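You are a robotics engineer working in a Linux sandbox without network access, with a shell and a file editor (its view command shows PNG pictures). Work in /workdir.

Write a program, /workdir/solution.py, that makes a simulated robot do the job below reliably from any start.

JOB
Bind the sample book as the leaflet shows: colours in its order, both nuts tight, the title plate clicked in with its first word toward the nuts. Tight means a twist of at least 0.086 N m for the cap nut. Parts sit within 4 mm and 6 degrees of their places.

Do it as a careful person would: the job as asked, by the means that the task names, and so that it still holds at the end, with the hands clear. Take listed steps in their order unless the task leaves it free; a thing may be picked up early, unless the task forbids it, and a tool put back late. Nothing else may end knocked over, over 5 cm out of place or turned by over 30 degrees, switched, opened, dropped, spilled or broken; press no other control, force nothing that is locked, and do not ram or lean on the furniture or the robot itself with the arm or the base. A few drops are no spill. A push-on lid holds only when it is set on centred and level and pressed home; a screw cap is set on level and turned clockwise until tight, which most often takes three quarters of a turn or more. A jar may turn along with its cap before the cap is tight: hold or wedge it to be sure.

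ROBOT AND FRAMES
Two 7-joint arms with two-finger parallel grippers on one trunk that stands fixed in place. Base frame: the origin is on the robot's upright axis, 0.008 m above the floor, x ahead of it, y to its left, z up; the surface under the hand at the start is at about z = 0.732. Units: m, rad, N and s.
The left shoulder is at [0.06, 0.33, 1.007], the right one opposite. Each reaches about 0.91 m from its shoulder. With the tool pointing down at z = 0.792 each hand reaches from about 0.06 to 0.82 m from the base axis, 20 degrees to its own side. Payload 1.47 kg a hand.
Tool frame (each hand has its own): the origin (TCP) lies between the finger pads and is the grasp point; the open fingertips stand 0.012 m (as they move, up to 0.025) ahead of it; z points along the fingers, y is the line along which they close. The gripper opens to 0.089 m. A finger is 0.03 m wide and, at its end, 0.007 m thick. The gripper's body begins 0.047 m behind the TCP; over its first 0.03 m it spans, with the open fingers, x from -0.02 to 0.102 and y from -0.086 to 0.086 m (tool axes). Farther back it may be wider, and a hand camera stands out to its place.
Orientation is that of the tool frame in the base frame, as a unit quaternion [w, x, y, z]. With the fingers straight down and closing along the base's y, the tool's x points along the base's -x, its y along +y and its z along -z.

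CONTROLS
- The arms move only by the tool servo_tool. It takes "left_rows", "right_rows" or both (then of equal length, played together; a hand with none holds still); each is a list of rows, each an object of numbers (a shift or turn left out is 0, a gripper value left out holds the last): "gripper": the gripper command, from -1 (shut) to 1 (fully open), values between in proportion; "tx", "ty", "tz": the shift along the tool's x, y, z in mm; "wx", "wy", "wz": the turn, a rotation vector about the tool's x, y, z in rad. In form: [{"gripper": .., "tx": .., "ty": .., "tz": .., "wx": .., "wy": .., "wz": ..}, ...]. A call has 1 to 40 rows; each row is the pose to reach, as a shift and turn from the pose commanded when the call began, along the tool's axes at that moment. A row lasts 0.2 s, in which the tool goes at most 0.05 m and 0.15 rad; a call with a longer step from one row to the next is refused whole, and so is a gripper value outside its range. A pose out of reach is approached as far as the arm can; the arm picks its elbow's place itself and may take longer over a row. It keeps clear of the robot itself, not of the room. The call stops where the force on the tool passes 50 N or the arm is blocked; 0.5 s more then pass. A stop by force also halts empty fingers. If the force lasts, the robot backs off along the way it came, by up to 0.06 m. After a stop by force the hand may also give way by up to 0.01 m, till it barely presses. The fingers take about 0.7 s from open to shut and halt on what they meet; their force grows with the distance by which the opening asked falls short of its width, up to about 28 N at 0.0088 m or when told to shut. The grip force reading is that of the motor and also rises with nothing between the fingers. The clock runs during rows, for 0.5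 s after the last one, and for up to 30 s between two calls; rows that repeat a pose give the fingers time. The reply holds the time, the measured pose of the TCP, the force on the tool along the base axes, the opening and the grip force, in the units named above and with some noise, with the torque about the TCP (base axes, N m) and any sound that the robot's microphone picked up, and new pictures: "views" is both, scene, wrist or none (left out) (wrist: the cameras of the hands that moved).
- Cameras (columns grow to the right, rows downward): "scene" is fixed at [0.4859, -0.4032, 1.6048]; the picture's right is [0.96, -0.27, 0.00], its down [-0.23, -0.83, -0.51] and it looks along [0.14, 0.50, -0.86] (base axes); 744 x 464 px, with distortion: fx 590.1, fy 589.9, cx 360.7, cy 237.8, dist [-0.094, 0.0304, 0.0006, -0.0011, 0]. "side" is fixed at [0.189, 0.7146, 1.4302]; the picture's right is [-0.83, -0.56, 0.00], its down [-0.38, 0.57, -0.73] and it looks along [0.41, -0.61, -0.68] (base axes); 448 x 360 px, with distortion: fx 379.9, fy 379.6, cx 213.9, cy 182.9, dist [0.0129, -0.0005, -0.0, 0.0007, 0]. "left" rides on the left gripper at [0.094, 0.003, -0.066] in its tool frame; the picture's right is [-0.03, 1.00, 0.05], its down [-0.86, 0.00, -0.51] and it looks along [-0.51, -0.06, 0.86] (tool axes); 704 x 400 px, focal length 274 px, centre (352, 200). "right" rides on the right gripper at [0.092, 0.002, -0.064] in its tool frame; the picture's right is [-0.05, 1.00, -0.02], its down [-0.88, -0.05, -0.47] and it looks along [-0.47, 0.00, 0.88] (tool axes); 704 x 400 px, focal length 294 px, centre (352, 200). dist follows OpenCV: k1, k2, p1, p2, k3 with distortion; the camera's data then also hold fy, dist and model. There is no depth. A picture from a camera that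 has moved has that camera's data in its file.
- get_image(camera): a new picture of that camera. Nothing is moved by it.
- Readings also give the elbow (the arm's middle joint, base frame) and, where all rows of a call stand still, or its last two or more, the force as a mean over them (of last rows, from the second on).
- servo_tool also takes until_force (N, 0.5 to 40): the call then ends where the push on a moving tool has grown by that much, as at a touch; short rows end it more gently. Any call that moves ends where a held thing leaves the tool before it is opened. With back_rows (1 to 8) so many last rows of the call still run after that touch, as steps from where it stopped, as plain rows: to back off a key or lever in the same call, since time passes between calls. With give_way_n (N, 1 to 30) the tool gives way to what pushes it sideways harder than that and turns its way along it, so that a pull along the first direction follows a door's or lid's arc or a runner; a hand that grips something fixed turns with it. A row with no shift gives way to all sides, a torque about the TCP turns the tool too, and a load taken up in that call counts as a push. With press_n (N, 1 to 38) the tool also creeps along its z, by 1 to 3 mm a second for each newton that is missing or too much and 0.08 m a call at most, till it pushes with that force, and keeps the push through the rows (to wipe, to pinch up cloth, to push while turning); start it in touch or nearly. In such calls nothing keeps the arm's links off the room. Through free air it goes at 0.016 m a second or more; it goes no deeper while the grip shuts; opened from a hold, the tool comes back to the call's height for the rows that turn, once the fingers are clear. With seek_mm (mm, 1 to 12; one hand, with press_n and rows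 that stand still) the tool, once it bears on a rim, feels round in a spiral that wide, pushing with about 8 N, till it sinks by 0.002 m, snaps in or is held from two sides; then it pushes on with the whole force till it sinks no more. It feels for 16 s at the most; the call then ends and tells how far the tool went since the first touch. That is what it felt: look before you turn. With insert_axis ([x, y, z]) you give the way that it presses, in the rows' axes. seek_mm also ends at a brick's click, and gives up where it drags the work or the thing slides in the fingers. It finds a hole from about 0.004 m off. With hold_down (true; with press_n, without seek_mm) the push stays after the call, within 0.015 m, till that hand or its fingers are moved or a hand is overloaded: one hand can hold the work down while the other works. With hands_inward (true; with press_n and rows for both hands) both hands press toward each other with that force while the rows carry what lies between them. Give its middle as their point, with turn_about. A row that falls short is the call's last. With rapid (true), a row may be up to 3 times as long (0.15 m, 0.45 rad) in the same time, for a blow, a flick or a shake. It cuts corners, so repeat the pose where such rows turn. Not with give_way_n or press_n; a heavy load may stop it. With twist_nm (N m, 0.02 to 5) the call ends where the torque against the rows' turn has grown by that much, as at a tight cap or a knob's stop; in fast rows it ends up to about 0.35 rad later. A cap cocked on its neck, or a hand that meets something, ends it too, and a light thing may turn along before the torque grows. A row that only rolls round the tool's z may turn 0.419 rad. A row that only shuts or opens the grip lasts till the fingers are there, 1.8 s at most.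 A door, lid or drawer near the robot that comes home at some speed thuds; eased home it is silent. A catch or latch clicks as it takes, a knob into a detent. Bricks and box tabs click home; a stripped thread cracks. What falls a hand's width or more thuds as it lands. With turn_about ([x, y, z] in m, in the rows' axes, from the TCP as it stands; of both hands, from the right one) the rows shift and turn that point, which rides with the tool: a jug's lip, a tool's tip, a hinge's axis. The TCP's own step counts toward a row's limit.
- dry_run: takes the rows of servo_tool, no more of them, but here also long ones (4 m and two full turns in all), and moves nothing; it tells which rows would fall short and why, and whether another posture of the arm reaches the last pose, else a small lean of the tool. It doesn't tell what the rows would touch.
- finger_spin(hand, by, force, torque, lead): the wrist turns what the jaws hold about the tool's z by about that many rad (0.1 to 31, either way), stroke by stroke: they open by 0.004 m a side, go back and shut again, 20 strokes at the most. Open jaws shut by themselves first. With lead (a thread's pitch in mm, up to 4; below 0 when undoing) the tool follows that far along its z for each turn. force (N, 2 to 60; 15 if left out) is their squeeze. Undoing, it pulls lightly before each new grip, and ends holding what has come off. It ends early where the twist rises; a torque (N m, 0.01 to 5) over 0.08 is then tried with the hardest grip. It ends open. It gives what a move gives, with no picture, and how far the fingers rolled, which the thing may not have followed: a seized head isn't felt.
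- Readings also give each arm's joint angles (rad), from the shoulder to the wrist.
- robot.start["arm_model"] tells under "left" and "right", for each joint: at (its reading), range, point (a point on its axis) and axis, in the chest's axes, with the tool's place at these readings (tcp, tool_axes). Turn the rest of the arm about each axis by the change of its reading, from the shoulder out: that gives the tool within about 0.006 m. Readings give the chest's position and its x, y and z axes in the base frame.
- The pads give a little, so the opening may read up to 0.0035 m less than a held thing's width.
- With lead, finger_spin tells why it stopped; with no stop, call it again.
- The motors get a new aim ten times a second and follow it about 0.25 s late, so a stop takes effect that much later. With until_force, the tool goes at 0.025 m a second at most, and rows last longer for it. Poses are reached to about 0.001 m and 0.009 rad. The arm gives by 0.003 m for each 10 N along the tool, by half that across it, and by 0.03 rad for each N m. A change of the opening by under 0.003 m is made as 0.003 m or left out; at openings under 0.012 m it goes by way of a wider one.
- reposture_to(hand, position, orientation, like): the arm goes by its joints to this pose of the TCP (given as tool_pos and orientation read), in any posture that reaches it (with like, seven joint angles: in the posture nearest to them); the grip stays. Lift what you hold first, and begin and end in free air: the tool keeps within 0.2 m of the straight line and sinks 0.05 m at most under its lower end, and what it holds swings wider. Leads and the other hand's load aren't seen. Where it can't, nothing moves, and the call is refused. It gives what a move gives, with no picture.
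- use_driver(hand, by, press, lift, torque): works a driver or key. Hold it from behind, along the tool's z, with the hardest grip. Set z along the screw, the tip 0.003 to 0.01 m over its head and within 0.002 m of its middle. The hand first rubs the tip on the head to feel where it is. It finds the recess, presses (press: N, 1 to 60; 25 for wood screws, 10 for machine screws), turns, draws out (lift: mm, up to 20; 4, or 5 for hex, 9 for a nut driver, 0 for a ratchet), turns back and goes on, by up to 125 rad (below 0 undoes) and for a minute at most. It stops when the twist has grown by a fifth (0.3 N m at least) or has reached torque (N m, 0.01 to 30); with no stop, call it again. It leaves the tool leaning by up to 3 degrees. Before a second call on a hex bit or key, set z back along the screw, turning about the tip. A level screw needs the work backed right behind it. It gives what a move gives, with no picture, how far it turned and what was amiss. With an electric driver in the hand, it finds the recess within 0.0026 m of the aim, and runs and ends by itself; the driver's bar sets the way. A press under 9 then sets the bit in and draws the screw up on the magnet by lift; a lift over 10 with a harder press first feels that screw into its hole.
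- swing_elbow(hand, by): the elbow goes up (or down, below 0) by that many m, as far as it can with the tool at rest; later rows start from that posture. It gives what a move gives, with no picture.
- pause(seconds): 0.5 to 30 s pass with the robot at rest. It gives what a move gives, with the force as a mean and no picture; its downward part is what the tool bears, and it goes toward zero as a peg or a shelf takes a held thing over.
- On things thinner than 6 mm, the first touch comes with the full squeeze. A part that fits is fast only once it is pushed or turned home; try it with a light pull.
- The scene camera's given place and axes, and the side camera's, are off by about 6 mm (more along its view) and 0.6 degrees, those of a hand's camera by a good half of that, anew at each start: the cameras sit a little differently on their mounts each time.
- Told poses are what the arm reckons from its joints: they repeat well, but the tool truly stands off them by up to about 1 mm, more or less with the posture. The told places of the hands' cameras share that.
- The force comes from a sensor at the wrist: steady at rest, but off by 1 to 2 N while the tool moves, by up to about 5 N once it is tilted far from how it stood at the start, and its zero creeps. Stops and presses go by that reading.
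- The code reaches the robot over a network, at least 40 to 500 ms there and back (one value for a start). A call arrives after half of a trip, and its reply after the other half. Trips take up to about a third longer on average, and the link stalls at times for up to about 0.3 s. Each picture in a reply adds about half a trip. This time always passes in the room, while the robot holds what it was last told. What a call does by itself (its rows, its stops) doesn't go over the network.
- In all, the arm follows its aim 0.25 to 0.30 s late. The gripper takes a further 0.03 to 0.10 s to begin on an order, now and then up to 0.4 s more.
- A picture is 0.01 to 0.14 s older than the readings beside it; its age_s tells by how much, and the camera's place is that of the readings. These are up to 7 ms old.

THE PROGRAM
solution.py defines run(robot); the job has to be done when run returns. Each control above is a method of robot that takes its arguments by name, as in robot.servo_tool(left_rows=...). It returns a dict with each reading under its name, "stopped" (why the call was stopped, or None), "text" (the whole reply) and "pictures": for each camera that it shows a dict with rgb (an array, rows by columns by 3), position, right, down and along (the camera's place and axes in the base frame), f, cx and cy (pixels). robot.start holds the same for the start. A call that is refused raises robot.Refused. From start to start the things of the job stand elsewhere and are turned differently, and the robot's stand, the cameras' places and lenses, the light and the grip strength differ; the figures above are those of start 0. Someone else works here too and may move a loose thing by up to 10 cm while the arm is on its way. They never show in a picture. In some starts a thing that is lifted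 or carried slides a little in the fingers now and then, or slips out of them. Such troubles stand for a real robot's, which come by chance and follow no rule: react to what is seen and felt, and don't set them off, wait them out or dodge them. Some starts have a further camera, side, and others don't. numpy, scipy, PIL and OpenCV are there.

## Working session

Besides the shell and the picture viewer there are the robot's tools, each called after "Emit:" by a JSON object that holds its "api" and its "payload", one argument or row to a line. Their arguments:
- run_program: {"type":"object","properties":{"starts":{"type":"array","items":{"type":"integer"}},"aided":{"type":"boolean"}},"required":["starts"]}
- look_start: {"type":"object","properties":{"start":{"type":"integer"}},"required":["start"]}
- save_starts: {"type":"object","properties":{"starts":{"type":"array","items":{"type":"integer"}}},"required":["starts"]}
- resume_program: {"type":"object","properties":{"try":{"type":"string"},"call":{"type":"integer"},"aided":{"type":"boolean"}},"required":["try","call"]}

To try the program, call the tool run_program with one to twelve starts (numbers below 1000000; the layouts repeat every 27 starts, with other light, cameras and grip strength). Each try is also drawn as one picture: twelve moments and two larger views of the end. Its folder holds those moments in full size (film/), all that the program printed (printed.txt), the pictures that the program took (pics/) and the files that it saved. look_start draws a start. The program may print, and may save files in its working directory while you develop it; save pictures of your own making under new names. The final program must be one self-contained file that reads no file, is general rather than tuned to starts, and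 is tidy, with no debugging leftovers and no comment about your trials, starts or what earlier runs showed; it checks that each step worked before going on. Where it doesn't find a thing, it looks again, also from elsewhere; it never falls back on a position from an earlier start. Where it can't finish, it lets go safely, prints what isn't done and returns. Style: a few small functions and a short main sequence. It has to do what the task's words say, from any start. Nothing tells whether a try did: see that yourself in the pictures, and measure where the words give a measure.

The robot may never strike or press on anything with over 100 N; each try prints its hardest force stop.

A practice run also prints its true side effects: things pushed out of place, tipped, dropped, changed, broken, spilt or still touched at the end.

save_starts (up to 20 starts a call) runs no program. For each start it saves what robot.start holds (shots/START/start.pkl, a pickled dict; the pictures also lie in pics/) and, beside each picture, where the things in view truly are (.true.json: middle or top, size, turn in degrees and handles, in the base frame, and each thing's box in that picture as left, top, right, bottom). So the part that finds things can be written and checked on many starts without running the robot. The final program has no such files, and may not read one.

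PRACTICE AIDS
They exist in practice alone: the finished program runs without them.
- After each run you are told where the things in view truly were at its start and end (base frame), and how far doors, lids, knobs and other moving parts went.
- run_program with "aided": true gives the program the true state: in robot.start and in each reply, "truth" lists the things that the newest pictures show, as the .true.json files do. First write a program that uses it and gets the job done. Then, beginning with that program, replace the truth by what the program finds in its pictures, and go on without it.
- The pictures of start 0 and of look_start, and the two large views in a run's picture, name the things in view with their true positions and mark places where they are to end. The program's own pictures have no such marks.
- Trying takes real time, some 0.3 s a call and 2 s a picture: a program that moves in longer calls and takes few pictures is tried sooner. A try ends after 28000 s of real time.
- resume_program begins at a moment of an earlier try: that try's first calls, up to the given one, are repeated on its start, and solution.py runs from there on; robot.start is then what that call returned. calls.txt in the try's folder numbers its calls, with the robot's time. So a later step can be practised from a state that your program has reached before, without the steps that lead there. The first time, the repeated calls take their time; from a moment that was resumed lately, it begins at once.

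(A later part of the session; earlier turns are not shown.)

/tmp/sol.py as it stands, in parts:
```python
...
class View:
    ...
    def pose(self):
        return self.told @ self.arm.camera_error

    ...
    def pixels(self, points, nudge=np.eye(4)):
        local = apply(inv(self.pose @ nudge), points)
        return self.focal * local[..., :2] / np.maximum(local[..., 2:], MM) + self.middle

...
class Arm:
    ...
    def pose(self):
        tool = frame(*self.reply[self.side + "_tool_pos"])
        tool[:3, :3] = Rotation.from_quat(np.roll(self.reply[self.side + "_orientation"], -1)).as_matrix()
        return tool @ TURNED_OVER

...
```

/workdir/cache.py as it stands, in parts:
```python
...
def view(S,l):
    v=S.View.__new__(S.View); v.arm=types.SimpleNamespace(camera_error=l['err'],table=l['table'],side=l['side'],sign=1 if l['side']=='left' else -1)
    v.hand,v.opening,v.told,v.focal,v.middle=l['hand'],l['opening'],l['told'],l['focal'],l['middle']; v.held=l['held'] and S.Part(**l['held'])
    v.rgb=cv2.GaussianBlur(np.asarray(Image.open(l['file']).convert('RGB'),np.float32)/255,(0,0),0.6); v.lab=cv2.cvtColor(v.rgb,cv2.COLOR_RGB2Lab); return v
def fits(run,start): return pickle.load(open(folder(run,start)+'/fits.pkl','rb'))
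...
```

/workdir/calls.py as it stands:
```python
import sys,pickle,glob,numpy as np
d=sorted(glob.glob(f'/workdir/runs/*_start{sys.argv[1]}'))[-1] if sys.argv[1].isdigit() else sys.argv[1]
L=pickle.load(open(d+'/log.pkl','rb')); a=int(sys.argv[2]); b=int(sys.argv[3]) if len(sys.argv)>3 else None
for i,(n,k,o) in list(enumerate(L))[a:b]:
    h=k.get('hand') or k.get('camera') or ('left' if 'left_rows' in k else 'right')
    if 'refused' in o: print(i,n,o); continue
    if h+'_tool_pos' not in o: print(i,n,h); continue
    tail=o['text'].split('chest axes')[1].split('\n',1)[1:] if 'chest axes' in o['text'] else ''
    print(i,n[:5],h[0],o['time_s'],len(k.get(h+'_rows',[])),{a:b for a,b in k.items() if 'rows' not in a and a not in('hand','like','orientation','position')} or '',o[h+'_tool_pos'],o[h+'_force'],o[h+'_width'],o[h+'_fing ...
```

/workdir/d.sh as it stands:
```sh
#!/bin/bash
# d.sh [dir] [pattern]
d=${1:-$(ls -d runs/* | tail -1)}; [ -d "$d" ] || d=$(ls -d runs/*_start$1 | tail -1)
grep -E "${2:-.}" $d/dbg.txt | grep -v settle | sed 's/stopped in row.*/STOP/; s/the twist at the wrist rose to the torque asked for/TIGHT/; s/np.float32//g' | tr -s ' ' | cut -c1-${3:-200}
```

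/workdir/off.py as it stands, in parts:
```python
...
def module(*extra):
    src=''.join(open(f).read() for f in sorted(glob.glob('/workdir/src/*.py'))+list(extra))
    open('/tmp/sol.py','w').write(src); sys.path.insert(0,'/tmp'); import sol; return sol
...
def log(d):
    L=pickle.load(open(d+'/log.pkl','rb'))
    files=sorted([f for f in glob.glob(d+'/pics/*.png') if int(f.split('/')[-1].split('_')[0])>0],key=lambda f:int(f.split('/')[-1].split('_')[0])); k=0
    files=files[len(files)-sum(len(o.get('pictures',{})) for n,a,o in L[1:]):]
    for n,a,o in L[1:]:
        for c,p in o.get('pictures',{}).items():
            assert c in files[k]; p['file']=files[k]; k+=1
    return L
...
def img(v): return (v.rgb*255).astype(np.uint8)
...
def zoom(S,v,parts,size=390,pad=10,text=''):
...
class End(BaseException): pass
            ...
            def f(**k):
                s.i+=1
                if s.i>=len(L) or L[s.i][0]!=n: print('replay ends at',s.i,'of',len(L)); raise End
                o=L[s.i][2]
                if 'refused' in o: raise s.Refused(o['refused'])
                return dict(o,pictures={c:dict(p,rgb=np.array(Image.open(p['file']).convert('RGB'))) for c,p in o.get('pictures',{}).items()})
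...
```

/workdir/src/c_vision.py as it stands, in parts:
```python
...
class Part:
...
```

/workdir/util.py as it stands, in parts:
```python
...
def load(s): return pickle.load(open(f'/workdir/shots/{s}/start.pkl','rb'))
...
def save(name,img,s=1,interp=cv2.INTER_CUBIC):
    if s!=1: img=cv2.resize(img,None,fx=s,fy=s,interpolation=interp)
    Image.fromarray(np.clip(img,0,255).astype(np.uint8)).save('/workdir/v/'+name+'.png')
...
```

```bash
cd /workdir && cat > nv.py <<'E'
from cache import *
S=module(); ims=[]; run=int(sys.argv[1])
for a in sys.argv[2:]:
    s,c=map(int,a.split(':')); F,V=fits(run,s); n,i,vs,g,o=[f for f in F if f[1]<=c and 'check_hold' in f[0]][-1]
    b=S.Part(**[f[4] for f in F if f[1]<=c and f[4]['kind']=='back cover'][-1])
    v=view(S,V[i]); p=S.Part(**o); p.pose=v.hand@p.pose; v.held=None
    ims.append(zoom(S,v,[p,b],size=320,pad=15,text=f'{s}:{i}'))
    j=[f for f in F if f[1]<=c and f[4]['kind']=='back cover'][-1]
    ims.append(zoom(S,view(S,j[2][0]),[b],size=320,pad=15,text=f'{s}:{j[1]}'))
save('a',tile(ims,4))
E
grep '!!.*start' runs/037_start49/dbg.txt; c=$(grep '!!.*did not start' runs/037_start49/dbg.txt | awk '{print $NF}'); python nv.py 37 41:520 41:574 49:$c 46:500; python calls.py 49 $((c-6)) $((c+1)) | grep -v image | cut -c1-130
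python - <<'E'
import pickle,glob,numpy as np
for d in sorted(glob.glob('runs/037_*')):
    L=pickle.load(open(d+'/log.pkl','rb'))
    for i,(n,k,o) in enumerate(L):
        if k.get('press_n')==3.0:
            j=max(j for j in range(i) if L[j][0]=='get_image'); b=L[j-1][2]
            print(d[-2:],' | '.join('%.1f F%s%s'%((L[m][2]['right_tool_pos'][2]-b['right_tool_pos'][2])*1000,np.round(np.subtract(L[m][2]['right_force'],b['right_force']),1).tolist(),('S' if L[m][2]['stopped'] else '')+L[m][2].get('heard','')) for m in range(j+1,i+1)))
E
```

```text
!! second nut: the nut did not start on its post 503
497 servo r 996.5 5  [0.3632, -0.006, 0.8304] [-1.4, -0.7, -0.4] 0.0149 23.4  
498 servo r 998.0 5  [0.3635, -0.0056, 0.8299] [-1.2, -0.7, -0.7] 0.0149 24.2  
500 servo r 999.5 4 {'until_force': 1.5} [0.3636, -0.0051, 0.8253] [-1.4, -0.6, -0.2] 0.0149 23.8  
501 servo r 1000.8 3 {'until_force': 2.0} [0.3637, -0.0051, 0.8234] [-1.6, -1.0, -0.5] 0.0149 24.1 stopped in row 3 (right hand): 
502 servo r 1005.0 18 {'press_n': 3.0} [0.3638, -0.0053, 0.8166] [-1.1, -1.0, 1.0] 0.0144 23.5  
503 servo r 1009.1 18  [0.563, -0.0359, 0.807] [-1.6, -0.9, -0.3] 0.0144 23.4  
40 -4.8 F[-0.2, -0.1, -0.1] | -6.6 F[0.0, -0.3, 0.2]S | -7.1 F[0.0, -2.6, 3.0]
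40 -4.5 F[0.2, 0.0, -0.1] | -6.2 F[0.0, -0.3, 0.1]S | -6.9 F[0.5, 3.1, 1.4]
41 -4.5 F[0.5, 0.2, -0.3] | -7.2 F[0.1, 0.1, 1.6]S | -13.6 F[-0.5, -0.2, 0.2]
41 -3.4 F[-0.8, -0.6, 3.3] | -9.1 F[0.6, 0.5, 1.2]S | -9.5 F[-0.7, -1.0, 3.2]
42 -5.3 F[-0.1, -0.3, -0.2] | -6.3 F[0.0, -0.6, 0.2]S | -7.0 F[-1.1, -4.5, 3.9]
42 -5.1 F[0.0, -0.1, -0.2] | -7.1 F[-0.2, -0.2, 0.3]S | -7.6 F[-0.4, -0.6, 3.0]
43 -5.2 F[0.6, -0.5, 0.8] | -7.5 F[0.0, 0.8, -2.5]S | -8.4 F[-0.3, -2.9, 1.5]
43 -5.6 F[-0.2, 0.3, 0.3] | -7.1 F[0.4, 0.1, 0.1]S | -7.4 F[-1.6, -3.1, 2.1]
44 -4.6 F[0.2, 0.1, 0.2] | -8.1 F[0.5, 0.0, 0.7]S | -8.6 F[-0.5, 0.0, 3.0]
44 -5.7 F[0.1, -0.1, -0.1] | -7.2 F[0.1, -0.6, 0.4]S | -7.8 F[-0.7, -0.7, 3.4]
45 -5.1 F[0.2, -0.2, 0.1] | -7.2 F[-0.1, -0.7, -1.9]S | -9.3 F[-0.8, -1.5, 0.7]
45 -5.3 F[-0.4, -2.1, 0.0]S | -5.1 F[0.2, -0.2, -2.3] | -5.8 F[-0.4, 0.0, -1.8]S | -6.6 F[-2.2, -3.5, 4.2]
46 -4.1 F[0.2, 0.0, 0.2]S | -4.9 F[-0.3, 0.1, -2.3] | -7.6 F[-0.1, -0.5, 0.1]S | -8.1 F[1.5, -0.1, 2.3]
46 -4.1 F[0.0, 0.0, 0.0] | -7.3 F[0.3, -0.1, 0.4]S | -7.8 F[-1.6, -2.7, 4.0]
48 -4.0 F[0.1, 0.0, -0.1]S | -6.3 F[0.9, -1.2, 0.4] | -6.3 F[0.3, -0.7, 0.1]S | -7.1 F[0.2, -2.5, 3.0]
48 -4.4 F[-0.1, -0.1, 0.0] | -6.5 F[0.1, 0.0, 0.3]S | -6.9 F[0.7, -1.5, 3.9]
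49 -5.1 F[-0.1, -0.3, 0.2] | -6.0 F[0.1, -0.1, 0.1]S | -8.6 F[0.2, -3.7, 4.9]
49 -4.6 F[-0.2, 0.1, 0.5] | -6.5 F[-0.4, -0.3, 0.2]S | -13.3 F[0.1, -0.3, 1.7]
49 -5.2 F[0.1, 0.1, 0.0] | -6.7 F[0.3, 0.6, 0.1]S | -7.5 F[-1.8, -2.0, 2.0]
50 -4.6 F[0.0, -0.4, 0.8] | -7.2 F[0.5, 0.0, 0.5]S | -7.7 F[-0.7, -0.4, 3.0]
50 -4.9 F[0.0, -0.2, -0.1] | -6.6 F[-0.1, -0.1, -0.1]S | -7.0 F[-0.1, -0.5, 0.5]
```

View /workdir/v/a.png

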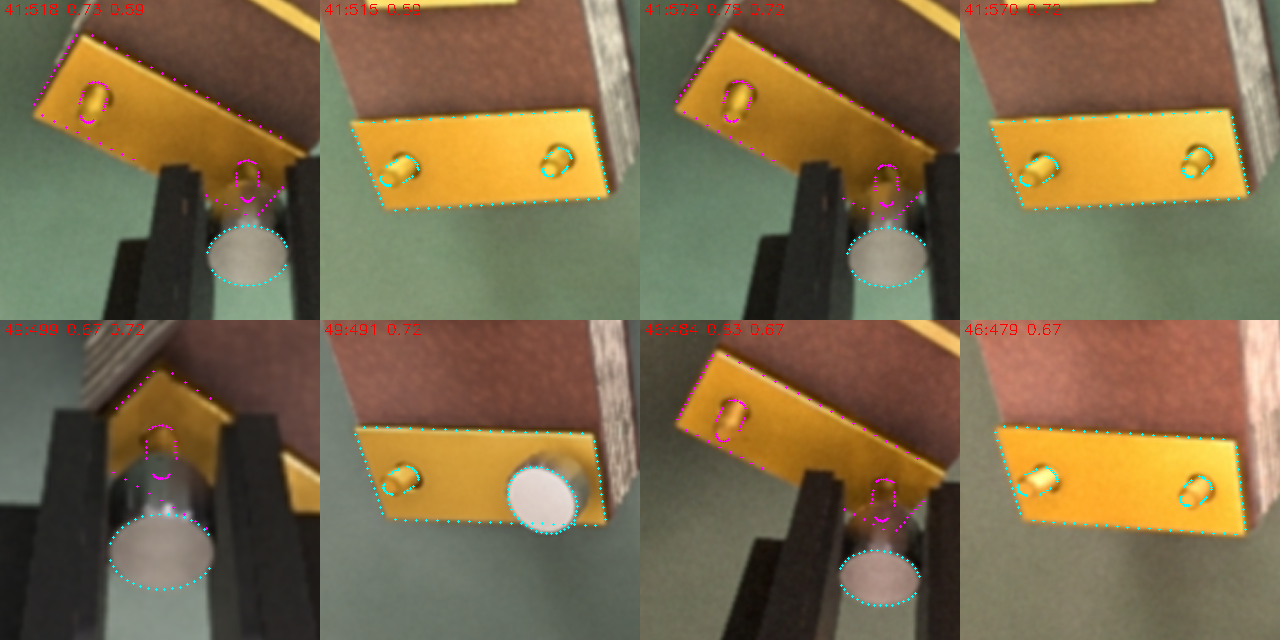

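```bash
cd /workdir && python calls.py 41 534 537 | cut -c1-170; ./d.sh 48 '==|!!|found nut|grasp' 110 | sed -n '/== first nut/,/== tight/p'; grep -h 'found nut' runs/037*/dbg.txt | awk '{print $(NF-1), $NF}' | paste -sd' '; grep -c 'nut 36' runs/037*/dbg.txt | cut -c15-| paste -sd' '; for s in 40 41 42 43 44 45 46 47 48 49 50 64; do echo $s caught $(grep -c caught runs/037_start$s/dbg.txt) surveys $(grep -c survey runs/037_start$s/dbg.txt) book2 $(grep 'book 2' runs/037_start$s/dbg.txt | awk '{print $NF}' | sort -n | head -3 | paste -sd' ') book1 $(grep 'book 1' runs/037_start$s/dbg.txt | awk '{print $NF}' | sort -n | head -3 | paste -sd' ') calib $(grep calib runs/037_start$s/dbg.txt | sed 's/\[[^]]*\]//g' | awk '{print $4,$5}' | paste -sd' ') $(grep ^leaflet runs/037_start$s/dbg.txt) found $(grep found runs/037_start$s/dbg.txt | grep -v nut | awk '{print $NF}' | sort -n | head -2 | paste -sd' '); done
```

```text
534 servo r 886.6 16  [0.5517, -0.3177, 0.79] [0.6, -0.5, 0.0] 0.0223 0.2  
535 servo r 888.3 6 {'until_force': 2.5} [0.552, -0.3175, 0.7806] [0.2, -0.9, 0.2] 0.0223 0.0 stopped in row 6 (right hand): the force on the tool changed 
536 servo r 891.6 14  [0.5493, -0.3002, 0.9202] [0.2, -0.3, -0.2] 0.0223 0.2  
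== first nut 844.9 462
found nut None [ 0.5505 -0.1579 0.762 ] 0.0 0.92
 grasp [ -0.6 0.5 -26.9 5.2 -2.6 3.1] -0.0101 0.1 [0.0, -0.3, -0.3]
!! first nut: the fingers did not close on the nut 481
== first nut 890.0 482
found nut None [ 0.5501 -0.2398 0.7622] 0.0 0.95
 grasp [ -1. -0.6 -27.6 -0. 8. -0. ] 0.0001 24.5 [0.1, -0.3, -0.2]
== second nut 1162.6 522
found nut None [ 0.6035 -0.204 0.7621] 0.0 0.94
 grasp [ 0.5 -0.7 -27.9 -3.7 -2.8 0.5] 0.0001 19.9 [0.2, -0.8, 0.0]
== tightening the nuts 1390.4 564
0.0 0.97 0.0 0.96 0.0 0.98 0.0 0.97 0.0 0.98 0.0 0.97 0.0 0.97 0.0 0.98 0.0 0.98 0.0 0.97 0.0 0.97 0.0 0.97 0.0 0.96 0.0 0.97 0.0 0.98 0.0 0.92 0.0 0.95 0.0 0.94 0.0 0.97 0.0 0.96 0.0 0.96 0.0 0.98 0.0 0.99
40/dbg.txt:0 41/dbg.txt:0 42/dbg.txt:0 43/dbg.txt:0 44/dbg.txt:0 45/dbg.txt:0 46/dbg.txt:0 47/dbg.txt:0 48/dbg.txt:0 49/dbg.txt:0 50/dbg.txt:0 64/dbg.txt:0
40 caught 13 surveys 5 book2 0.61 0.64 0.66 book1 0.38 0.82 0.84 calib 0.9654 0.87 0.966 0.87 leaflet 0.86 found 0.93 0.93
41 caught 10 surveys 5 book2 0.59 0.72 0.74 book1 0.72 0.83 0.85 calib 1.0105 0.89 1.011 0.87 leaflet 0.86 found 0.94 0.95
42 caught 11 surveys 6 book2 0.57 0.57 0.64 book1 0.68 0.81 0.81 calib 0.9947 0.9 0.9949 0.88 leaflet 0.86 found 0.91 0.92
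43 caught 8 surveys 4 book2 0.71 0.73 0.74 book1 0.69 0.82 0.85 calib 1.0046 0.9 1.0055 0.88 leaflet 0.85 found 0.93 0.93
44 caught 10 surveys 4 book2 0.07 0.7 0.71 book1 0.67 0.82 0.84 calib 0.9814 0.88 0.9792 0.88 leaflet 0.87 found 0.88 0.94
45 caught 11 surveys 9 book2 0.5 0.61 0.73 book1 0.58 0.83 0.85 calib 0.9646 0.88 0.9655 0.89 leaflet 0.89 found 0.91 0.93
46 caught 10 surveys 4 book2 0.67 0.67 0.68 book1 0.54 0.83 0.84 calib 0.9963 0.87 0.9924 0.86 leaflet 0.88 found 0.93 0.93
47 caught 7 surveys 10 book2 0.78 0.79 0.84 book1 0.82 0.82 0.84 calib 1.0302 0.9 1.0295 0.88 leaflet 0.88 found 0.8 0.81
48 caught 10 surveys 7 book2 0.62 0.65 0.67 book1 0.58 0.84 0.85 calib 0.9704 0.88 0.97 0.87 leaflet 0.81 found 0.93 0.94
49 caught 10 surveys 8 book2 0.65 0.67 0.68 book1 0.57 0.8 0.83 calib 0.9835 0.88 0.9797 0.88 leaflet 0.88 found 0.95 0.95
50 caught 9 surveys 5 book2 0.56 0.63 0.64 book1 0.66 0.8 0.82 calib 0.9727 0.88 0.9744 0.87 leaflet 0.88 found 0.91 0.92
64 caught 3 surveys 2 book2 0.83 0.84 0.86 book1 0.85 0.86 0.93 calib 1.036 0.9 1.0371 0.87 leaflet 0.86 found 0.92 0.93
```

```bash
cd /workdir && cat > pv.py <<'E'
# python pv.py run half_mm start:call:x,y,z ... : crop round a point
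from cache import *
S=module(); ims=[]; run=int(sys.argv[1]); h=float(sys.argv[2])/1000
for a in sys.argv[3:]:
    s,c,p=a.split(':'); F,V=fits(run,int(s)); c=max(i for i in V if i<=int(c)); v=view(S,V[c]); p=np.array(eval(p))
    u=v.pixels(p); r=h*v.focal/np.linalg.norm(p-v.pose[:3,3]); k=107/r
    im=cv2.warpAffine(img(v),np.array([[k,0,107-u[0]*k],[0,k,107-u[1]*k]]),(214,214),flags=cv2.INTER_CUBIC)
    cv2.putText(im,f'{s}:{c}',(3,14),0,0.5,(255,0,0),1); ims.append(im)
save('a',tile(ims,6))
E
./d.sh 47 '==|found|survey' 110 | sed -n '/== spacer 6/,$p' | grep -v leaf; ./d.sh 44 '==|book|caught|thread' 90 | grep -B4 -A2 ' 0.07'; python pv.py 37 45 47:334:.758,-.164,.75 47:395:.758,-.16,.75 47:402:.758,-.16,.75 47:417:.758,-.16,.75 47:425:.758,-.16,.75 47:479:.758,-.16,.75 41:533:.552,-.3176,.7538 41:531:.552,-.3176,.7538 41:540:.552,-.3176,.7538
```

```text
== spacer 6 605.2 330
found spacer None [ 0.7174 -0.1515 0.7455] 85.4 0.87
== spacer 6 667.4 345
found spacer None [ 0.7227 -0.223 0.749 ] 100.9 0.96
== spacer 7 745.6 391
survey right [('br', (0.95)), ('sp', (0.8))]
found spacer None [ 0.7176 -0.1509 0.7455] 85.9 0.81
== spacer 7 793.2 414
survey right [('br', (0.95)), ('sp', (0.81))]
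survey right [('br', (0.94))]
survey right [('br', (0.94))]
== spacer 7 850.4 441
survey right [('br', (0.96)), ('sp', (0.82))]
survey right [('br', (0.95))]
survey right [('br', (0.95))]
== spacer 7 909.7 468
survey right [('br', (0.95)), ('sp', (0.81))]
found spacer None [ 0.7175 -0.151 0.7452] 85.9 0.8
== pushing back the leaves' board 748.9 491
== pushing back the spacers' board 954.3 498
 book 2 [ 378.9 -13.2 733.8 1491.3] 0.71
 book 2 [ 378.8 -13.2 733.8 1491.1] 0.71
== title plate 1556.2 609
 book 2 [ 378.8 -13.1 733.8 1492. ] 0.71
 book 2 [ 379.4 -6.9 733.8 1495.7] 0.07
 book 2 [ 379. -3.1 733.8 1486.9] 0.72
```

View /workdir/v/a.png

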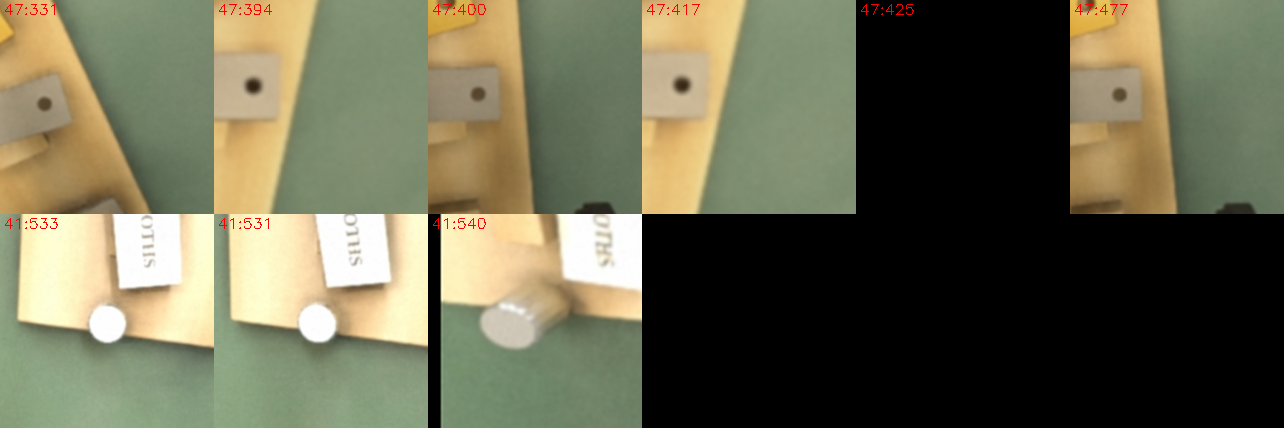

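```bash
cd /workdir && wc -l src/*.py && cat src/a_core.py src/b_view.py
```

```text
   64 src/a_core.py
   58 src/b_view.py
  387 src/c_vision.py
  107 src/d_arm.py
  387 src/e_job.py
  178 src/f_nuts.py
   72 src/g_main.py
 1253 total
"""Binds the sample book: leaves and spacers in the leaflet's order, cover, strip, nuts and title plate.

Poses are 4 x 4 matrices in the base frame. A part's frame lies on its underside, midway between its
holes, with x toward the book's free end. A hand's frame is its tool frame turned over, so that z
points up when the fingers point down, and x points away from the hand's camera.
"""
from copy import copy
from dataclasses import dataclass, replace
from itertools import chain

import cv2
import numpy as np
from numpy.linalg import inv, norm
from scipy.optimize import linear_sum_assignment
from scipy.spatial.transform import Rotation

MM = 0.001
QUARTER = np.pi / 2
TURNED_OVER = np.diag([-1.0, 1.0, -1.0, 1.0])
FULL_OPENING = 0.0888
NOMINAL_TABLE = 0.74
UPRIGHT_REACH = 0.705  # from the shoulder, with the fingers pointing down
TRAVEL = 0.115  # the height over the table at which a loaded hand clears everything
THREAD_PITCH = 0.8  # mm
TIGHT = 0.11  # N m, safely over the 0.086 asked for
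ELBOW_UP = [0.2, 0.0, 0.0, 2.0, 0.0, 1.2, -1.5]
LOOKING_AHEAD = [0.5, 0.3, -0.2, 1.8, 0.0, 0.5, -2.6]


class Trouble(Exception):
    """A step that did not work."""


# ---------------------------------------------------------------- geometry

def frame(x=0.0, y=0.0, z=0.0, yaw=0.0, pitch=0.0, roll=0.0):
    (cy, cp, cr), (sy, sp, sr) = np.cos([yaw, pitch, roll]), np.sin([yaw, pitch, roll])
    return np.array([[cy * cp, cy * sp * sr - sy * cr, cy * sp * cr + sy * sr, x],
                     [sy * cp, sy * sp * sr + cy * cr, sy * sp * cr - cy * sr, y],
                     [-sp, cp * sr, cp * cr, z],
                     [0.0, 0.0, 0.0, 1.0]])


def coordinates(pose):
    yaw, roll = np.arctan2(pose[1, 0], pose[0, 0]), np.arctan2(pose[2, 1], pose[2, 2])
    return np.r_[pose[:3, 3], yaw, np.arctan2(-pose[2, 0], norm(pose[:2, 0])), roll]


def apply(pose, points):
    return np.asarray(points) @ pose[:3, :3].T + pose[:3, 3]


def raised(pose, height):
    return frame(z=height) @ pose


def wrapped(angle):
    return (angle + np.pi) % (2 * np.pi) - np.pi


def fingertip(opening):
    """How far the fingertips stand beyond the tool's centre at this opening."""
    return np.sqrt(0.055 ** 2 - (opening / 2 - 0.009) ** 2) - 0.030


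# ---------------------------------------------------------------- pictures

class View:
    """One picture of a hand's camera."""

    def __init__(self, picture, arm):
        self.arm, self.hand, self.opening, self.held = arm, arm.pose, arm.opening, arm.held
        self.told = frame(*picture["position"])
        self.told[:3, :3] = Rotation.from_matrix(np.c_[picture["right"], picture["down"], picture["along"]]).as_matrix()
        self.focal, self.middle = picture["f"], np.array([picture["cx"], picture["cy"]]) - 0.5
        self.rgb = cv2.GaussianBlur(np.asarray(picture["rgb"], np.float32) / 255, (0, 0), 0.6)
        self.lab = cv2.cvtColor(self.rgb, cv2.COLOR_RGB2Lab)

    @property
    def pose(self):
        return self.told @ self.arm.camera_error

    def from_hand(self):
        """The same view, placed in the hand's frame."""
        view = copy(self)
        view.told, view.hand = inv(self.hand) @ self.told, np.eye(4)
        return view

    def pixels(self, points, nudge=np.eye(4)):
        local = apply(inv(self.pose @ nudge), points)
        return self.focal * local[..., :2] / np.maximum(local[..., 2:], MM) + self.middle

    def point(self, pixels, height):
        """Where the rays through these pixels meet a level plane."""
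        flat = (np.asarray(pixels, float) - self.middle) / self.focal
        rays = flat @ self.pose[:3, :2].T + self.pose[:3, 2]
        return self.pose[:3, 3] + rays * (height - self.pose[2, 3]) / rays[..., 2:]

    def shows(self, points):
        """Which points lie within the picture and not behind the fingers or what they hold."""
        seen = (np.abs(self.pixels(points) - self.middle) < self.middle - 3).all(-1)
        eye = apply(inv(self.hand), self.pose[:3, 3])
        rays = apply(inv(self.hand), points) - eye
        for x in (-0.016, 0.0, 0.016):
            share = (x - eye[0]) / np.maximum(rays[..., 0], 1e-6)
            out = np.abs(eye[1] + share * rays[..., 1]) - self.opening / 2
            up = eye[2] + share * rays[..., 2] + fingertip(self.opening)
            seen &= ~((share < 1) & (up > -0.003) & (out > -0.001) & (out < 0.010 + 0.5 * up))
        if self.held:
            share = (self.held.pose[2, 3] - eye[2]) / np.minimum(rays[..., 2], -1e-6)
            seen &= (share > 0.85) | (self.held.gap(eye + share[..., None] * rays) > 0.003)
        return seen


def sample(image, pixels):
    return cv2.remap(image, np.float32(pixels), None, cv2.INTER_LINEAR, borderMode=cv2.BORDER_REPLICATE)


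def grid(pose, xs, ys):
    x, y = np.meshgrid(xs, ys)
    return apply(pose, np.dstack([x, y, 0 * x]))
```

```bash
cd /workdir && cat src/c_vision.py
```

```text
# ---------------------------------------------------------------- shapes, in mm at nominal size

SLABS = {  # near end, far end, half width, thickness
    "back cover": (-10.3, 115.8, 26.6, 3.3),
    "front cover": (-10.3, 115.8, 26.6, 3.3),
    "leaf": (-10.4, 114.5, 26.0, 2.0),
    "spacer": (-10.4, 10.4, 26.0, 2.7),
    "brass strip": (-10.4, 10.4, 26.0, 3.7),
    "title plate": (-29.8, 29.8, 11.6, 3.5),
    "title frame": (-33.2, 33.2, 15.0, 2.0),
    "nut": (-7.6, 7.6, 7.6, 13.6),
}
POSTS = (-17.26, 17.26)
POST_RADIUS, POST_TOP, HOLE_RADIUS = 2.25, 51.8, 2.7
NUT_RADIUS, NUT_TOP, NUT_SHOULDER, NUT_COLLAR = 7.1, 13.6, 3.4, 4.6
CLOTH_START, CLOTH_TOP = 14.6, 4.7
FRAME_MIDDLE, FRAME_TOP = 66.2, 5.3
TITLE_UNPRESSED = 3.3 * MM  # over the floor of its frame
PANELS = [(x, y, 0) for x in (176.7, 91.8) for y in (156, 78, 0, -78, -156)]  # lower edges of the leaflet's steps
LEAF_COUNT = 7


@dataclass
class Part:
    kind: str
    pose: np.ndarray
    unit: float  # metres for each nominal millimetre
    quality: float = 0.0
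    colour: np.ndarray = None
    layers: tuple = ()  # what is threaded on its posts
    nuts: int = 0  # how many of its posts are capped

    @property
    def middle(self):
        near, far, _, top = np.multiply(SLABS[self.kind], self.unit)
        return apply(self.pose, [(near + far) / 2, 0, top / 2 if self.kind == "nut" else 0])

    @property
    def height(self):
        return sum(SLABS[kind][3] for kind in (self.kind, *self.layers))

    def gap(self, points):
        """How far outside the part's outline the points lie."""
        near, far, half, _ = np.multiply(SLABS[self.kind], self.unit)
        local = apply(inv(self.pose), points)
        return np.max([near - local[..., 0], local[..., 0] - far, np.abs(local[..., 1]) - half], axis=0)


def line(a, b):
    """Points along an edge, each with the edge's direction."""
    a, b = np.array(a, float), np.array(b, float)
    count = int(np.clip(norm(b - a) / 1.5, 4, 20))
    return np.c_[np.linspace(a, b, count + 2)[1:-1], np.tile((b - a) / norm(b - a), (count, 1))]


def arc(x, y, z, radius, facing=0.0, span=2 * np.pi):
    count = int(span * (3 + radius / 2))
    angle = facing + span * ((np.arange(count) + 0.5) / count - 0.5)
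    c, s = np.cos(angle), np.sin(angle)
    return np.c_[x + radius * c, y + radius * s, z + 0 * c, -s, c, 0 * c]


def box(eye, near, far, half, low, top):
    """The four sides of a box: their upper edges, and the lower ones of those that face the eye."""
    sides = [((near, -half), (near, half), eye[0] < near), ((near, -half), (far, -half), eye[1] < -half),
             ((near, half), (far, half), eye[1] > half), ((far, -half), (far, half), eye[0] > far)]
    return [np.vstack([line((*a, z), (*b, z)) for z in {top, low if facing else top}]) for a, b, facing in sides]


def flanks(eye, y, radius, low, top):
    """The two outlines of an upright cylinder."""
    toward = np.arctan2(eye[1] - y, eye[0])
    graze = np.arccos(min(radius / np.hypot(eye[0], eye[1] - y), 1))
    feet = [(radius * np.cos(a), y + radius * np.sin(a)) for a in (toward - graze, toward + graze)]
    return np.vstack([line((*foot, low), (*foot, top)) for foot in feet])


def post(eye, y, foot):
    away = np.arctan2(y - eye[1], -eye[0])
    return np.vstack([flanks(eye, y, POST_RADIUS, foot, POST_TOP - 2), arc(0, y, POST_TOP, 1.2, away, 3),
                      arc(0, y, foot, POST_RADIUS, away + np.pi, 2)])


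def nut_edges(eye, upright):
    """The edges that stand out on a shiny cap nut as it stands, lies or stands on its head."""
    toward = np.arctan2(eye[1], eye[0])
    if upright > 0.7:
        return [arc(0, 0, NUT_TOP, NUT_RADIUS, facing, np.pi) for facing in (0, np.pi)]
    bore = [arc(0, 0, 0, POST_RADIUS)] if eye[2] < -0.4 * norm(eye[:2]) else []
    if upright < -0.7:
        return bore + [arc(0, 0, NUT_SHOULDER, NUT_RADIUS, toward + np.pi, np.pi), arc(0, 0, NUT_TOP, NUT_RADIUS, toward, np.pi)]
    streaks = [line((x, y, 5), (x, y, 12)) for x, y in arc(0, 0, 0, NUT_RADIUS, toward, 1.4)[::2, :2]]
    rims = [arc(0, 0, z, radius, toward + np.pi * facing, 2.0) for z, radius, facing in
            ((0, NUT_COLLAR, eye[2] < 0), (NUT_SHOULDER, NUT_RADIUS, False), (NUT_TOP, NUT_RADIUS, eye[2] > NUT_TOP))]
    return bore + rims + [flanks(eye, 0, NUT_RADIUS, NUT_SHOULDER + 1, NUT_TOP - 2), np.vstack(streaks)]


def edges(part, eye):
    """The part's edges as seen from the eye, feature by feature."""
    if part.kind == "nut":
        return nut_edges(eye, part.pose[2, 2])
    near, far, half, top = SLABS[part.kind]
    holes = [arc(0, y, top, HOLE_RADIUS) for y in POSTS]
    outline = box(eye, near, far, half, 0, top)
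    if part.kind == "leaf":
        cloth = box(eye, CLOTH_START, far - 0.6, half - 0.6, CLOTH_TOP - 0.7, CLOTH_TOP - 0.7)
        return [np.vstack(box(eye, near, CLOTH_START, half, 0, top)[:3])] + cloth + holes
    if part.kind == "front cover":
        rims = [box(eye, FRAME_MIDDLE - a, FRAME_MIDDLE + a, b, FRAME_TOP, FRAME_TOP) for a, b in ((33.2, 15), (30.1, 11.9))]
        return outline + [np.vstack(rim) for rim in rims] + [np.vstack(holes)]
    if part.kind == "title frame":
        return outline + box(eye, -30.1, 30.1, 11.9, top, top)
    if part.kind == "back cover":
        if part.layers:
            sides = box(eye, *SLABS["spacer"][:3], part.height, part.height)
            outline = [sides[0], np.vstack(sides[1:])] if "brass strip" in part.layers else [np.vstack(sides[:3])]
        caps = [arc(0, y, part.height + NUT_TOP, NUT_RADIUS) for y in POSTS[:part.nuts]]
        return outline + caps + [post(eye, y, part.height) for y in POSTS[part.nuts:]]
    return outline if part.kind == "title plate" else outline + holes


# ---------------------------------------------------------------- fitting shapes to pictures

def visible_edges(view, part):
    """The edge points that the view shows, and the number of the feature that each belongs to."""
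    features = edges(part, apply(inv(part.pose), view.pose[:3, 3]) / part.unit)
    points = np.vstack(features)
    numbers = np.repeat(np.arange(len(features)), [len(feature) for feature in features])
    seen = view.shows(apply(part.pose, points[:, :3] * part.unit))
    return points[seen], numbers[seen]


def projected(view, part, points):
    """Edge points as pixels, with unit vectors along and across the edge."""
    pixels = view.pixels(apply(part.pose, points[:, :3] * part.unit))
    along = view.pixels(apply(part.pose, (points[:, :3] + 0.1 * points[:, 3:]) * part.unit)) - pixels
    along /= norm(along, axis=1, keepdims=True) + 1e-12
    return pixels, along, along[:, ::-1] * [1, -1]


def contrast(view, spots, across, along):
    """How fast the colour changes at the spots in the direction across."""
    rise = sum(sample(view.lab, spots + (k * along + 0.75 * across)[:, None])
               - sample(view.lab, spots + (k * along - 0.75 * across)[:, None]) for k in (-1, 0, 1))
    return norm(rise, axis=2) / 4.5


def nearest_edges(view, pixels, along, across, reach):
    """How far across from each pixel the picture has an edge, and how sure that is."""
    steps = np.arange(-2.5 * reach - 1, 2.5 * reach + 1.1, 0.5)
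    strength = contrast(view, pixels[:, None] + steps[:, None] * across[:, None], across, along)
    before, here, after = strength[:, :-2], strength[:, 1:-1], strength[:, 2:]
    peak = (here > before) & (here >= after)
    offset = steps[1:-1] + 0.25 * peak * (after - before) / np.maximum(2 * here - before - after, 1e-6)
    sure = peak * here ** 2 / (here ** 2 + 4) * np.exp(-0.5 * (offset / reach) ** 2)
    best = np.arange(len(pixels)), (sure * here).argmax(1)
    return offset[best], sure[best]


def quality(views, part, shifts=np.zeros((1, 3))):
    """From 0 to 1 for each shift of the part: how well the pictures have edges along each of its features."""
    scores = []
    for view in views:
        points, numbers = visible_edges(view, part)
        if len(points) < 20:
            return np.zeros(len(shifts))
        _, along, across = projected(view, part, points)
        spots = view.pixels(apply(part.pose, points[:, None, :3] * part.unit) + shifts)
        good, bad = contrast(view, spots, across, along) ** 2, contrast(view, spots, along, across) ** 2
        agreement = (good - bad) / (good + bad + 1)
        scores += [agreement[numbers == n].mean(0) for n in set(numbers) if (numbers == n).sum() >= 6]
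    return np.exp(np.log(np.maximum(scores, 0.03)).mean(0)) if scores else np.zeros(len(shifts))


def scan(views, part, reach):
    """The part at the best of the places within reach that lie level with it."""
    steps = np.arange(-reach, reach + MM / 2, MM)
    shifts = grid(np.eye(4), steps, steps).reshape(-1, 3)
    scores = quality(views, part, shifts)
    return replace(part, pose=frame(*shifts[scores.argmax()]) @ part.pose, quality=scores.max())


def fit(views, part, spread, reach=3.0, calibrating=False):
    """The part, moved till its edges lie on those in the views.

    The spread tells how far off its six coordinates may be. When calibrating, the part's size
    and the error in the camera's place are found too.
    """
    camera_spread = [0.04] + [3 * MM] * 3 + [0.006] * 3
    spread = np.r_[spread, camera_spread if calibrating else np.zeros(7)]
    basis = np.diag(spread)[spread > 0]
    state = np.zeros(len(basis))

    def moved(change):
        return replace(part, pose=part.pose @ frame(*change[:6]), unit=part.unit * (1 + change[6]))

    def pixels_after(view, points, change):
        there = moved(change)
        return view.pixels(apply(there.pose, points[:, :3] * there.unit), frame(*change[7:]))

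    for width in np.r_[np.geomspace(reach, 0.8, 6), 0.8]:
        stiffness, pull, change = np.eye(len(basis)), -state, state @ basis
        for view in views:
            points = visible_edges(view, moved(change))[0]
            if len(points):
                pixels = pixels_after(view, points, change)
                _, along, across = projected(view, moved(change), points)
                offset, sure = nearest_edges(view, pixels, along, across, width)
                slopes = np.array([((pixels_after(view, points, change + 1e-3 * b) - pixels) * across).sum(1)
                                   for b in basis]) / 1e-3
                stiffness = stiffness + (slopes * sure) @ slopes.T / (3 * width) ** 2
                pull = pull + slopes @ (sure * offset) / (3 * width) ** 2
        state = state + np.linalg.solve(stiffness, pull)
    if calibrating:
        views[0].arm.camera_error = views[0].arm.camera_error @ frame(*(state @ basis)[7:])
    found = moved(state @ basis)
    return replace(found, quality=quality(views, found)[0])


LYING_FLAT = (5 * MM, 5 * MM, 8 * MM, 0.08, 0, 0)
ON_THE_TABLE = (3 * MM, 3 * MM, 0, 0.05, 0, 0)
IN_THE_FINGERS = (2 * MM, 0.5 * MM, MM, 0.01, 0.02, 0.01)
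NUT_IN_THE_FINGERS = (2 * MM, 0.5 * MM, MM, 0, 0, 0)
SURE = 0.8
STANDING, ON_ITS_HEAD = [(0, 0)], [(0, np.pi)]
ON_ITS_SIDE = [(yaw, QUARTER) for yaw in np.radians(np.arange(0, 360, 10))]


def best(parts):
    return max(parts, key=lambda part: part.quality)


def refit(views, part, spread, enough, shifts):
    """Like fit, but if that is not good enough, it also starts from these shifted poses."""
    found = fit(views, part, spread, reach=4)
    if found.quality < enough:
        found = best([found] + [fit(views, replace(part, pose=part.pose @ shift), spread, reach=4) for shift in shifts])
    return fit(views, found, spread, reach=2)


def edge_field(view, points):
    """The picture's edges on a grid of points, as complex numbers of twice their normal's angle."""
    lab = cv2.GaussianBlur(sample(view.lab, view.pixels(points)), (0, 0), 0.7)
    rise = np.gradient(lab, axis=1) + 1j * np.gradient(lab, axis=0)
    return view.shows(points) * (rise ** 2).sum(2) / ((np.abs(rise) ** 2).sum(2) + 4)


def outlines(view, height, length, kernel, yaws, most):
    """The poses at which a level outline stands out best; the kernel gives its edges as edge_field does."""
    cell = max(length / 80, 0.9 * MM)
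    level = frame(*view.pose[:2, 3], height, coordinates(view.hand)[3])
    above = view.pose[2, 3] - height
    points = grid(level, np.arange(-0.2 * above, 1.25 * above, cell), np.arange(-1.25 * above, 1.25 * above, cell))
    margin = int(0.6 * length / cell) + 3
    field = np.pad(edge_field(view, points), margin)
    field = np.float32(np.dstack([field.real, field.imag]))
    y, x = np.mgrid[-margin:margin + 1, -margin:margin + 1]
    turned = [kernel((x + 1j * y) * np.exp(-1j * yaw), cell) * np.exp(2j * yaw) for yaw in yaws]
    scores = [cv2.matchTemplate(field, np.float32(np.dstack([k.real, k.imag])), cv2.TM_CCORR) for k in turned]
    score, yaw = np.max(scores, 0), np.take(yaws, np.argmax(scores, 0))
    for _ in range(most):
        _, top, _, (column, row) = cv2.minMaxLoc(score)
        if top < 0.3:
            return
        cv2.circle(score, (column, row), 15, 0, -1)
        yield frame(*points[row, column], coordinates(level)[3] + yaw[row, column])


def rectangles(view, height, length, width, most):
    def kernel(cells, cell):
        u, v = np.abs(cells.real) - length / 2 / cell, np.abs(cells.imag) - width / 2 / cell
        ends, sides = np.exp(-u ** 2 / 4) * (v < 0), np.exp(-v ** 2 / 2) * (u < 0)
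        return 0.4 * ends / ends.sum() - 0.6 * sides / sides.sum()

    return outlines(view, height, length, kernel, np.radians(np.arange(0, 180, 4)), most)


def rings(view, height, radius, most):
    def kernel(cells, cell):
        rim = np.exp(-(np.abs(cells) - radius / cell) ** 2 / 2)
        return rim / rim.sum() * np.exp(2j * np.angle(cells))

    return outlines(view, height, 2 * radius, kernel, [0.0], most)


def patch(view, part, xs, ys, z, image=None):
    """The picture's colours on a grid of the part's own points."""
    points = grid(part.pose @ frame(z=z * part.unit), np.multiply(xs, part.unit), np.multiply(ys, part.unit))
    return sample(view.rgb if image is None else image, view.pixels(points))


def whole(view, part):
    near, far, half, _ = np.multiply(SLABS[part.kind], part.unit)
    return view.shows(grid(part.pose, np.linspace(near, far, 8), np.linspace(-half, half, 5))).mean() > 0.9


def face_colour(view, part):
    near, far, _, top = SLABS[part.kind]
    return np.median(patch(view, part, np.linspace(-7, 7, 9) + (near + far) / 2, np.linspace(-9, 9, 9), top), (0, 1))


def flat_parts(view, models, enough=SURE):
    """The parts that are like one of these like-sized models and lie level at about their height."""
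    near, far, half, _ = np.multiply(SLABS[models[0].kind], models[0].unit)
    top, found = models[0].height * models[0].unit, []
    for middle in rectangles(view, models[0].pose[2, 3] + top, *sorted([far - near, 2 * half], reverse=True), 12):
        if all(norm(middle[:2, 3] - other.middle[:2]) > half for other in found):
            yaws = [QUARTER] if far - near < 2 * half else [0, np.pi]
            poses = [middle @ frame(yaw=yaw) @ frame(-(near + far) / 2, 0, -top) for yaw in yaws]
            part = best(fit([view], replace(model, pose=pose), LYING_FLAT) for model in models for pose in poses)
            if part.quality > enough and whole(view, part):
                found.append(replace(part, colour=face_colour(view, part)))
    return found


def nut_at(views, middles, unit, attitudes):
    """The nut near one of these points, in whichever of the attitudes suits the views best."""
    poses = [frame(*middle, *attitude) @ frame(z=-unit * NUT_TOP / 2) for middle in middles for attitude in attitudes]
    return best(scan(views, Part("nut", pose, unit), 0.006) for pose in poses)


def likely_nuts(view, height, unit):
    nuts = [nut_at([view], [ring[:3, 3]], unit, STANDING) for ring in rings(view, height + 0.002, 7.5 * unit, 10)]
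    return [nut for nut in nuts if nut.quality > 0.6]


def reading_along_x(view, plate):
    """Yields the plate if it bears the title, turned so that this reads along its x."""
    title = cv2.putText(np.zeros((80, 560), np.uint8), "BOOK CLOTHS", (10, 60), cv2.FONT_HERSHEY_SIMPLEX, 2, 255, 8)
    x, y, columns, rows = cv2.boundingRect(title)
    title = cv2.resize(np.float32(title[y:y + rows, x:x + columns]), (192, 18), interpolation=cv2.INTER_AREA)
    title = cv2.GaussianBlur(title, (0, 0), 2)

    def likeness(plate):
        ink = -patch(view, plate, np.arange(-26, 26.1, 0.25), np.arange(4, -4.1, -0.25), plate.height).mean(2)
        return cv2.matchTemplate(ink, title, cv2.TM_CCOEFF_NORMED).max()

    worse, better = sorted([plate, replace(plate, pose=plate.pose @ frame(yaw=np.pi))], key=likeness)
    if face_colour(view, plate).mean() > 0.55 and likeness(better) > max(0.3, likeness(worse) + 0.15):
        yield better


def title_plates(view, height, unit):
    plates = flat_parts(view, [Part("title plate", frame(z=height), unit)], 0.55)
    return [turned for plate in plates for turned in reading_along_x(view, plate)]


def tint(colour):
    """A colour's hue as a unit vector, which shrinks toward zero for greys."""
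    chroma = colour - colour.mean(-1, keepdims=True)
    return chroma / np.maximum(norm(chroma, axis=-1, keepdims=True), 0.25 * colour.max(-1, keepdims=True) + 0.05)


def brassy(colour):
    red, green, blue = colour + 0.02
    return np.log(green ** 2 / (red * blue)) > 0.33


def find_leaflet(view, table):
    """The standing leaflet, found by its pattern of drawings and blank paper."""
    ink = [np.add(panel, (*spot, 0)) for panel in PANELS for spot in ((37, 20), (30, 0), (24, -20))]
    ink += [(x, y, 0) for x in (-9, 42) for y in (10, -20, -50, -108, -182)] + [(-9, 100, 0), (-9, 190, 0)]
    paper = [np.add(panel, (*spot, 0)) for panel in PANELS for spot in ((60, -22), (8, 25), (4, 0))]
    paper += [(6, y, 0) for y in range(-190, 110, 40)] + [(60, 180, 0), (65, -55, 0), (45, -78, 0)]
    points, pattern = np.vstack(ink + paper) * MM, np.r_[np.zeros(len(ink)), np.ones(len(paper))]
    feet = grid(frame(z=table), np.arange(0.68, 1.02, 0.005), np.arange(-0.25, 0.4, 0.008)).reshape(-1, 3)
    blank = cv2.GaussianBlur(view.rgb.min(2), (0, 0), 1.5)
    guesses = []
    for yaw in np.arange(-0.4, 0.41, 0.04):
        for size in (0.94, 0.98, 1.02, 1.06):
            leaning = frame(yaw=yaw, pitch=-1.055)
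            values = sample(blank, view.pixels(feet[:, None] + apply(leaning, points * size)))
            match = values @ (pattern - pattern.mean()) / ((values.std(1) + 0.02) * pattern.std() * len(pattern))
            guesses.append(Part("leaflet", frame(*feet[match.argmax()]) @ leaning, size * MM, match.max()))
    return best(guesses)


def leaflet_colours(view, leaflet):
    """The colour of the leaf that each step adds: the deepest in its drawing, against the paper's white."""
    colours = []
    for x, y, _ in PANELS[1:LEAF_COUNT + 1]:
        pixels = patch(view, leaflet, x + np.arange(24, 62), y + np.arange(-28, 10), 0).reshape(-1, 3)
        pixels, share = pixels[pixels.min(1).argsort()], len(pixels) // 6
        colours.append(np.median(pixels[:share], 0) / np.median(pixels[-share // 2:], 0))
    return np.array(colours)
```

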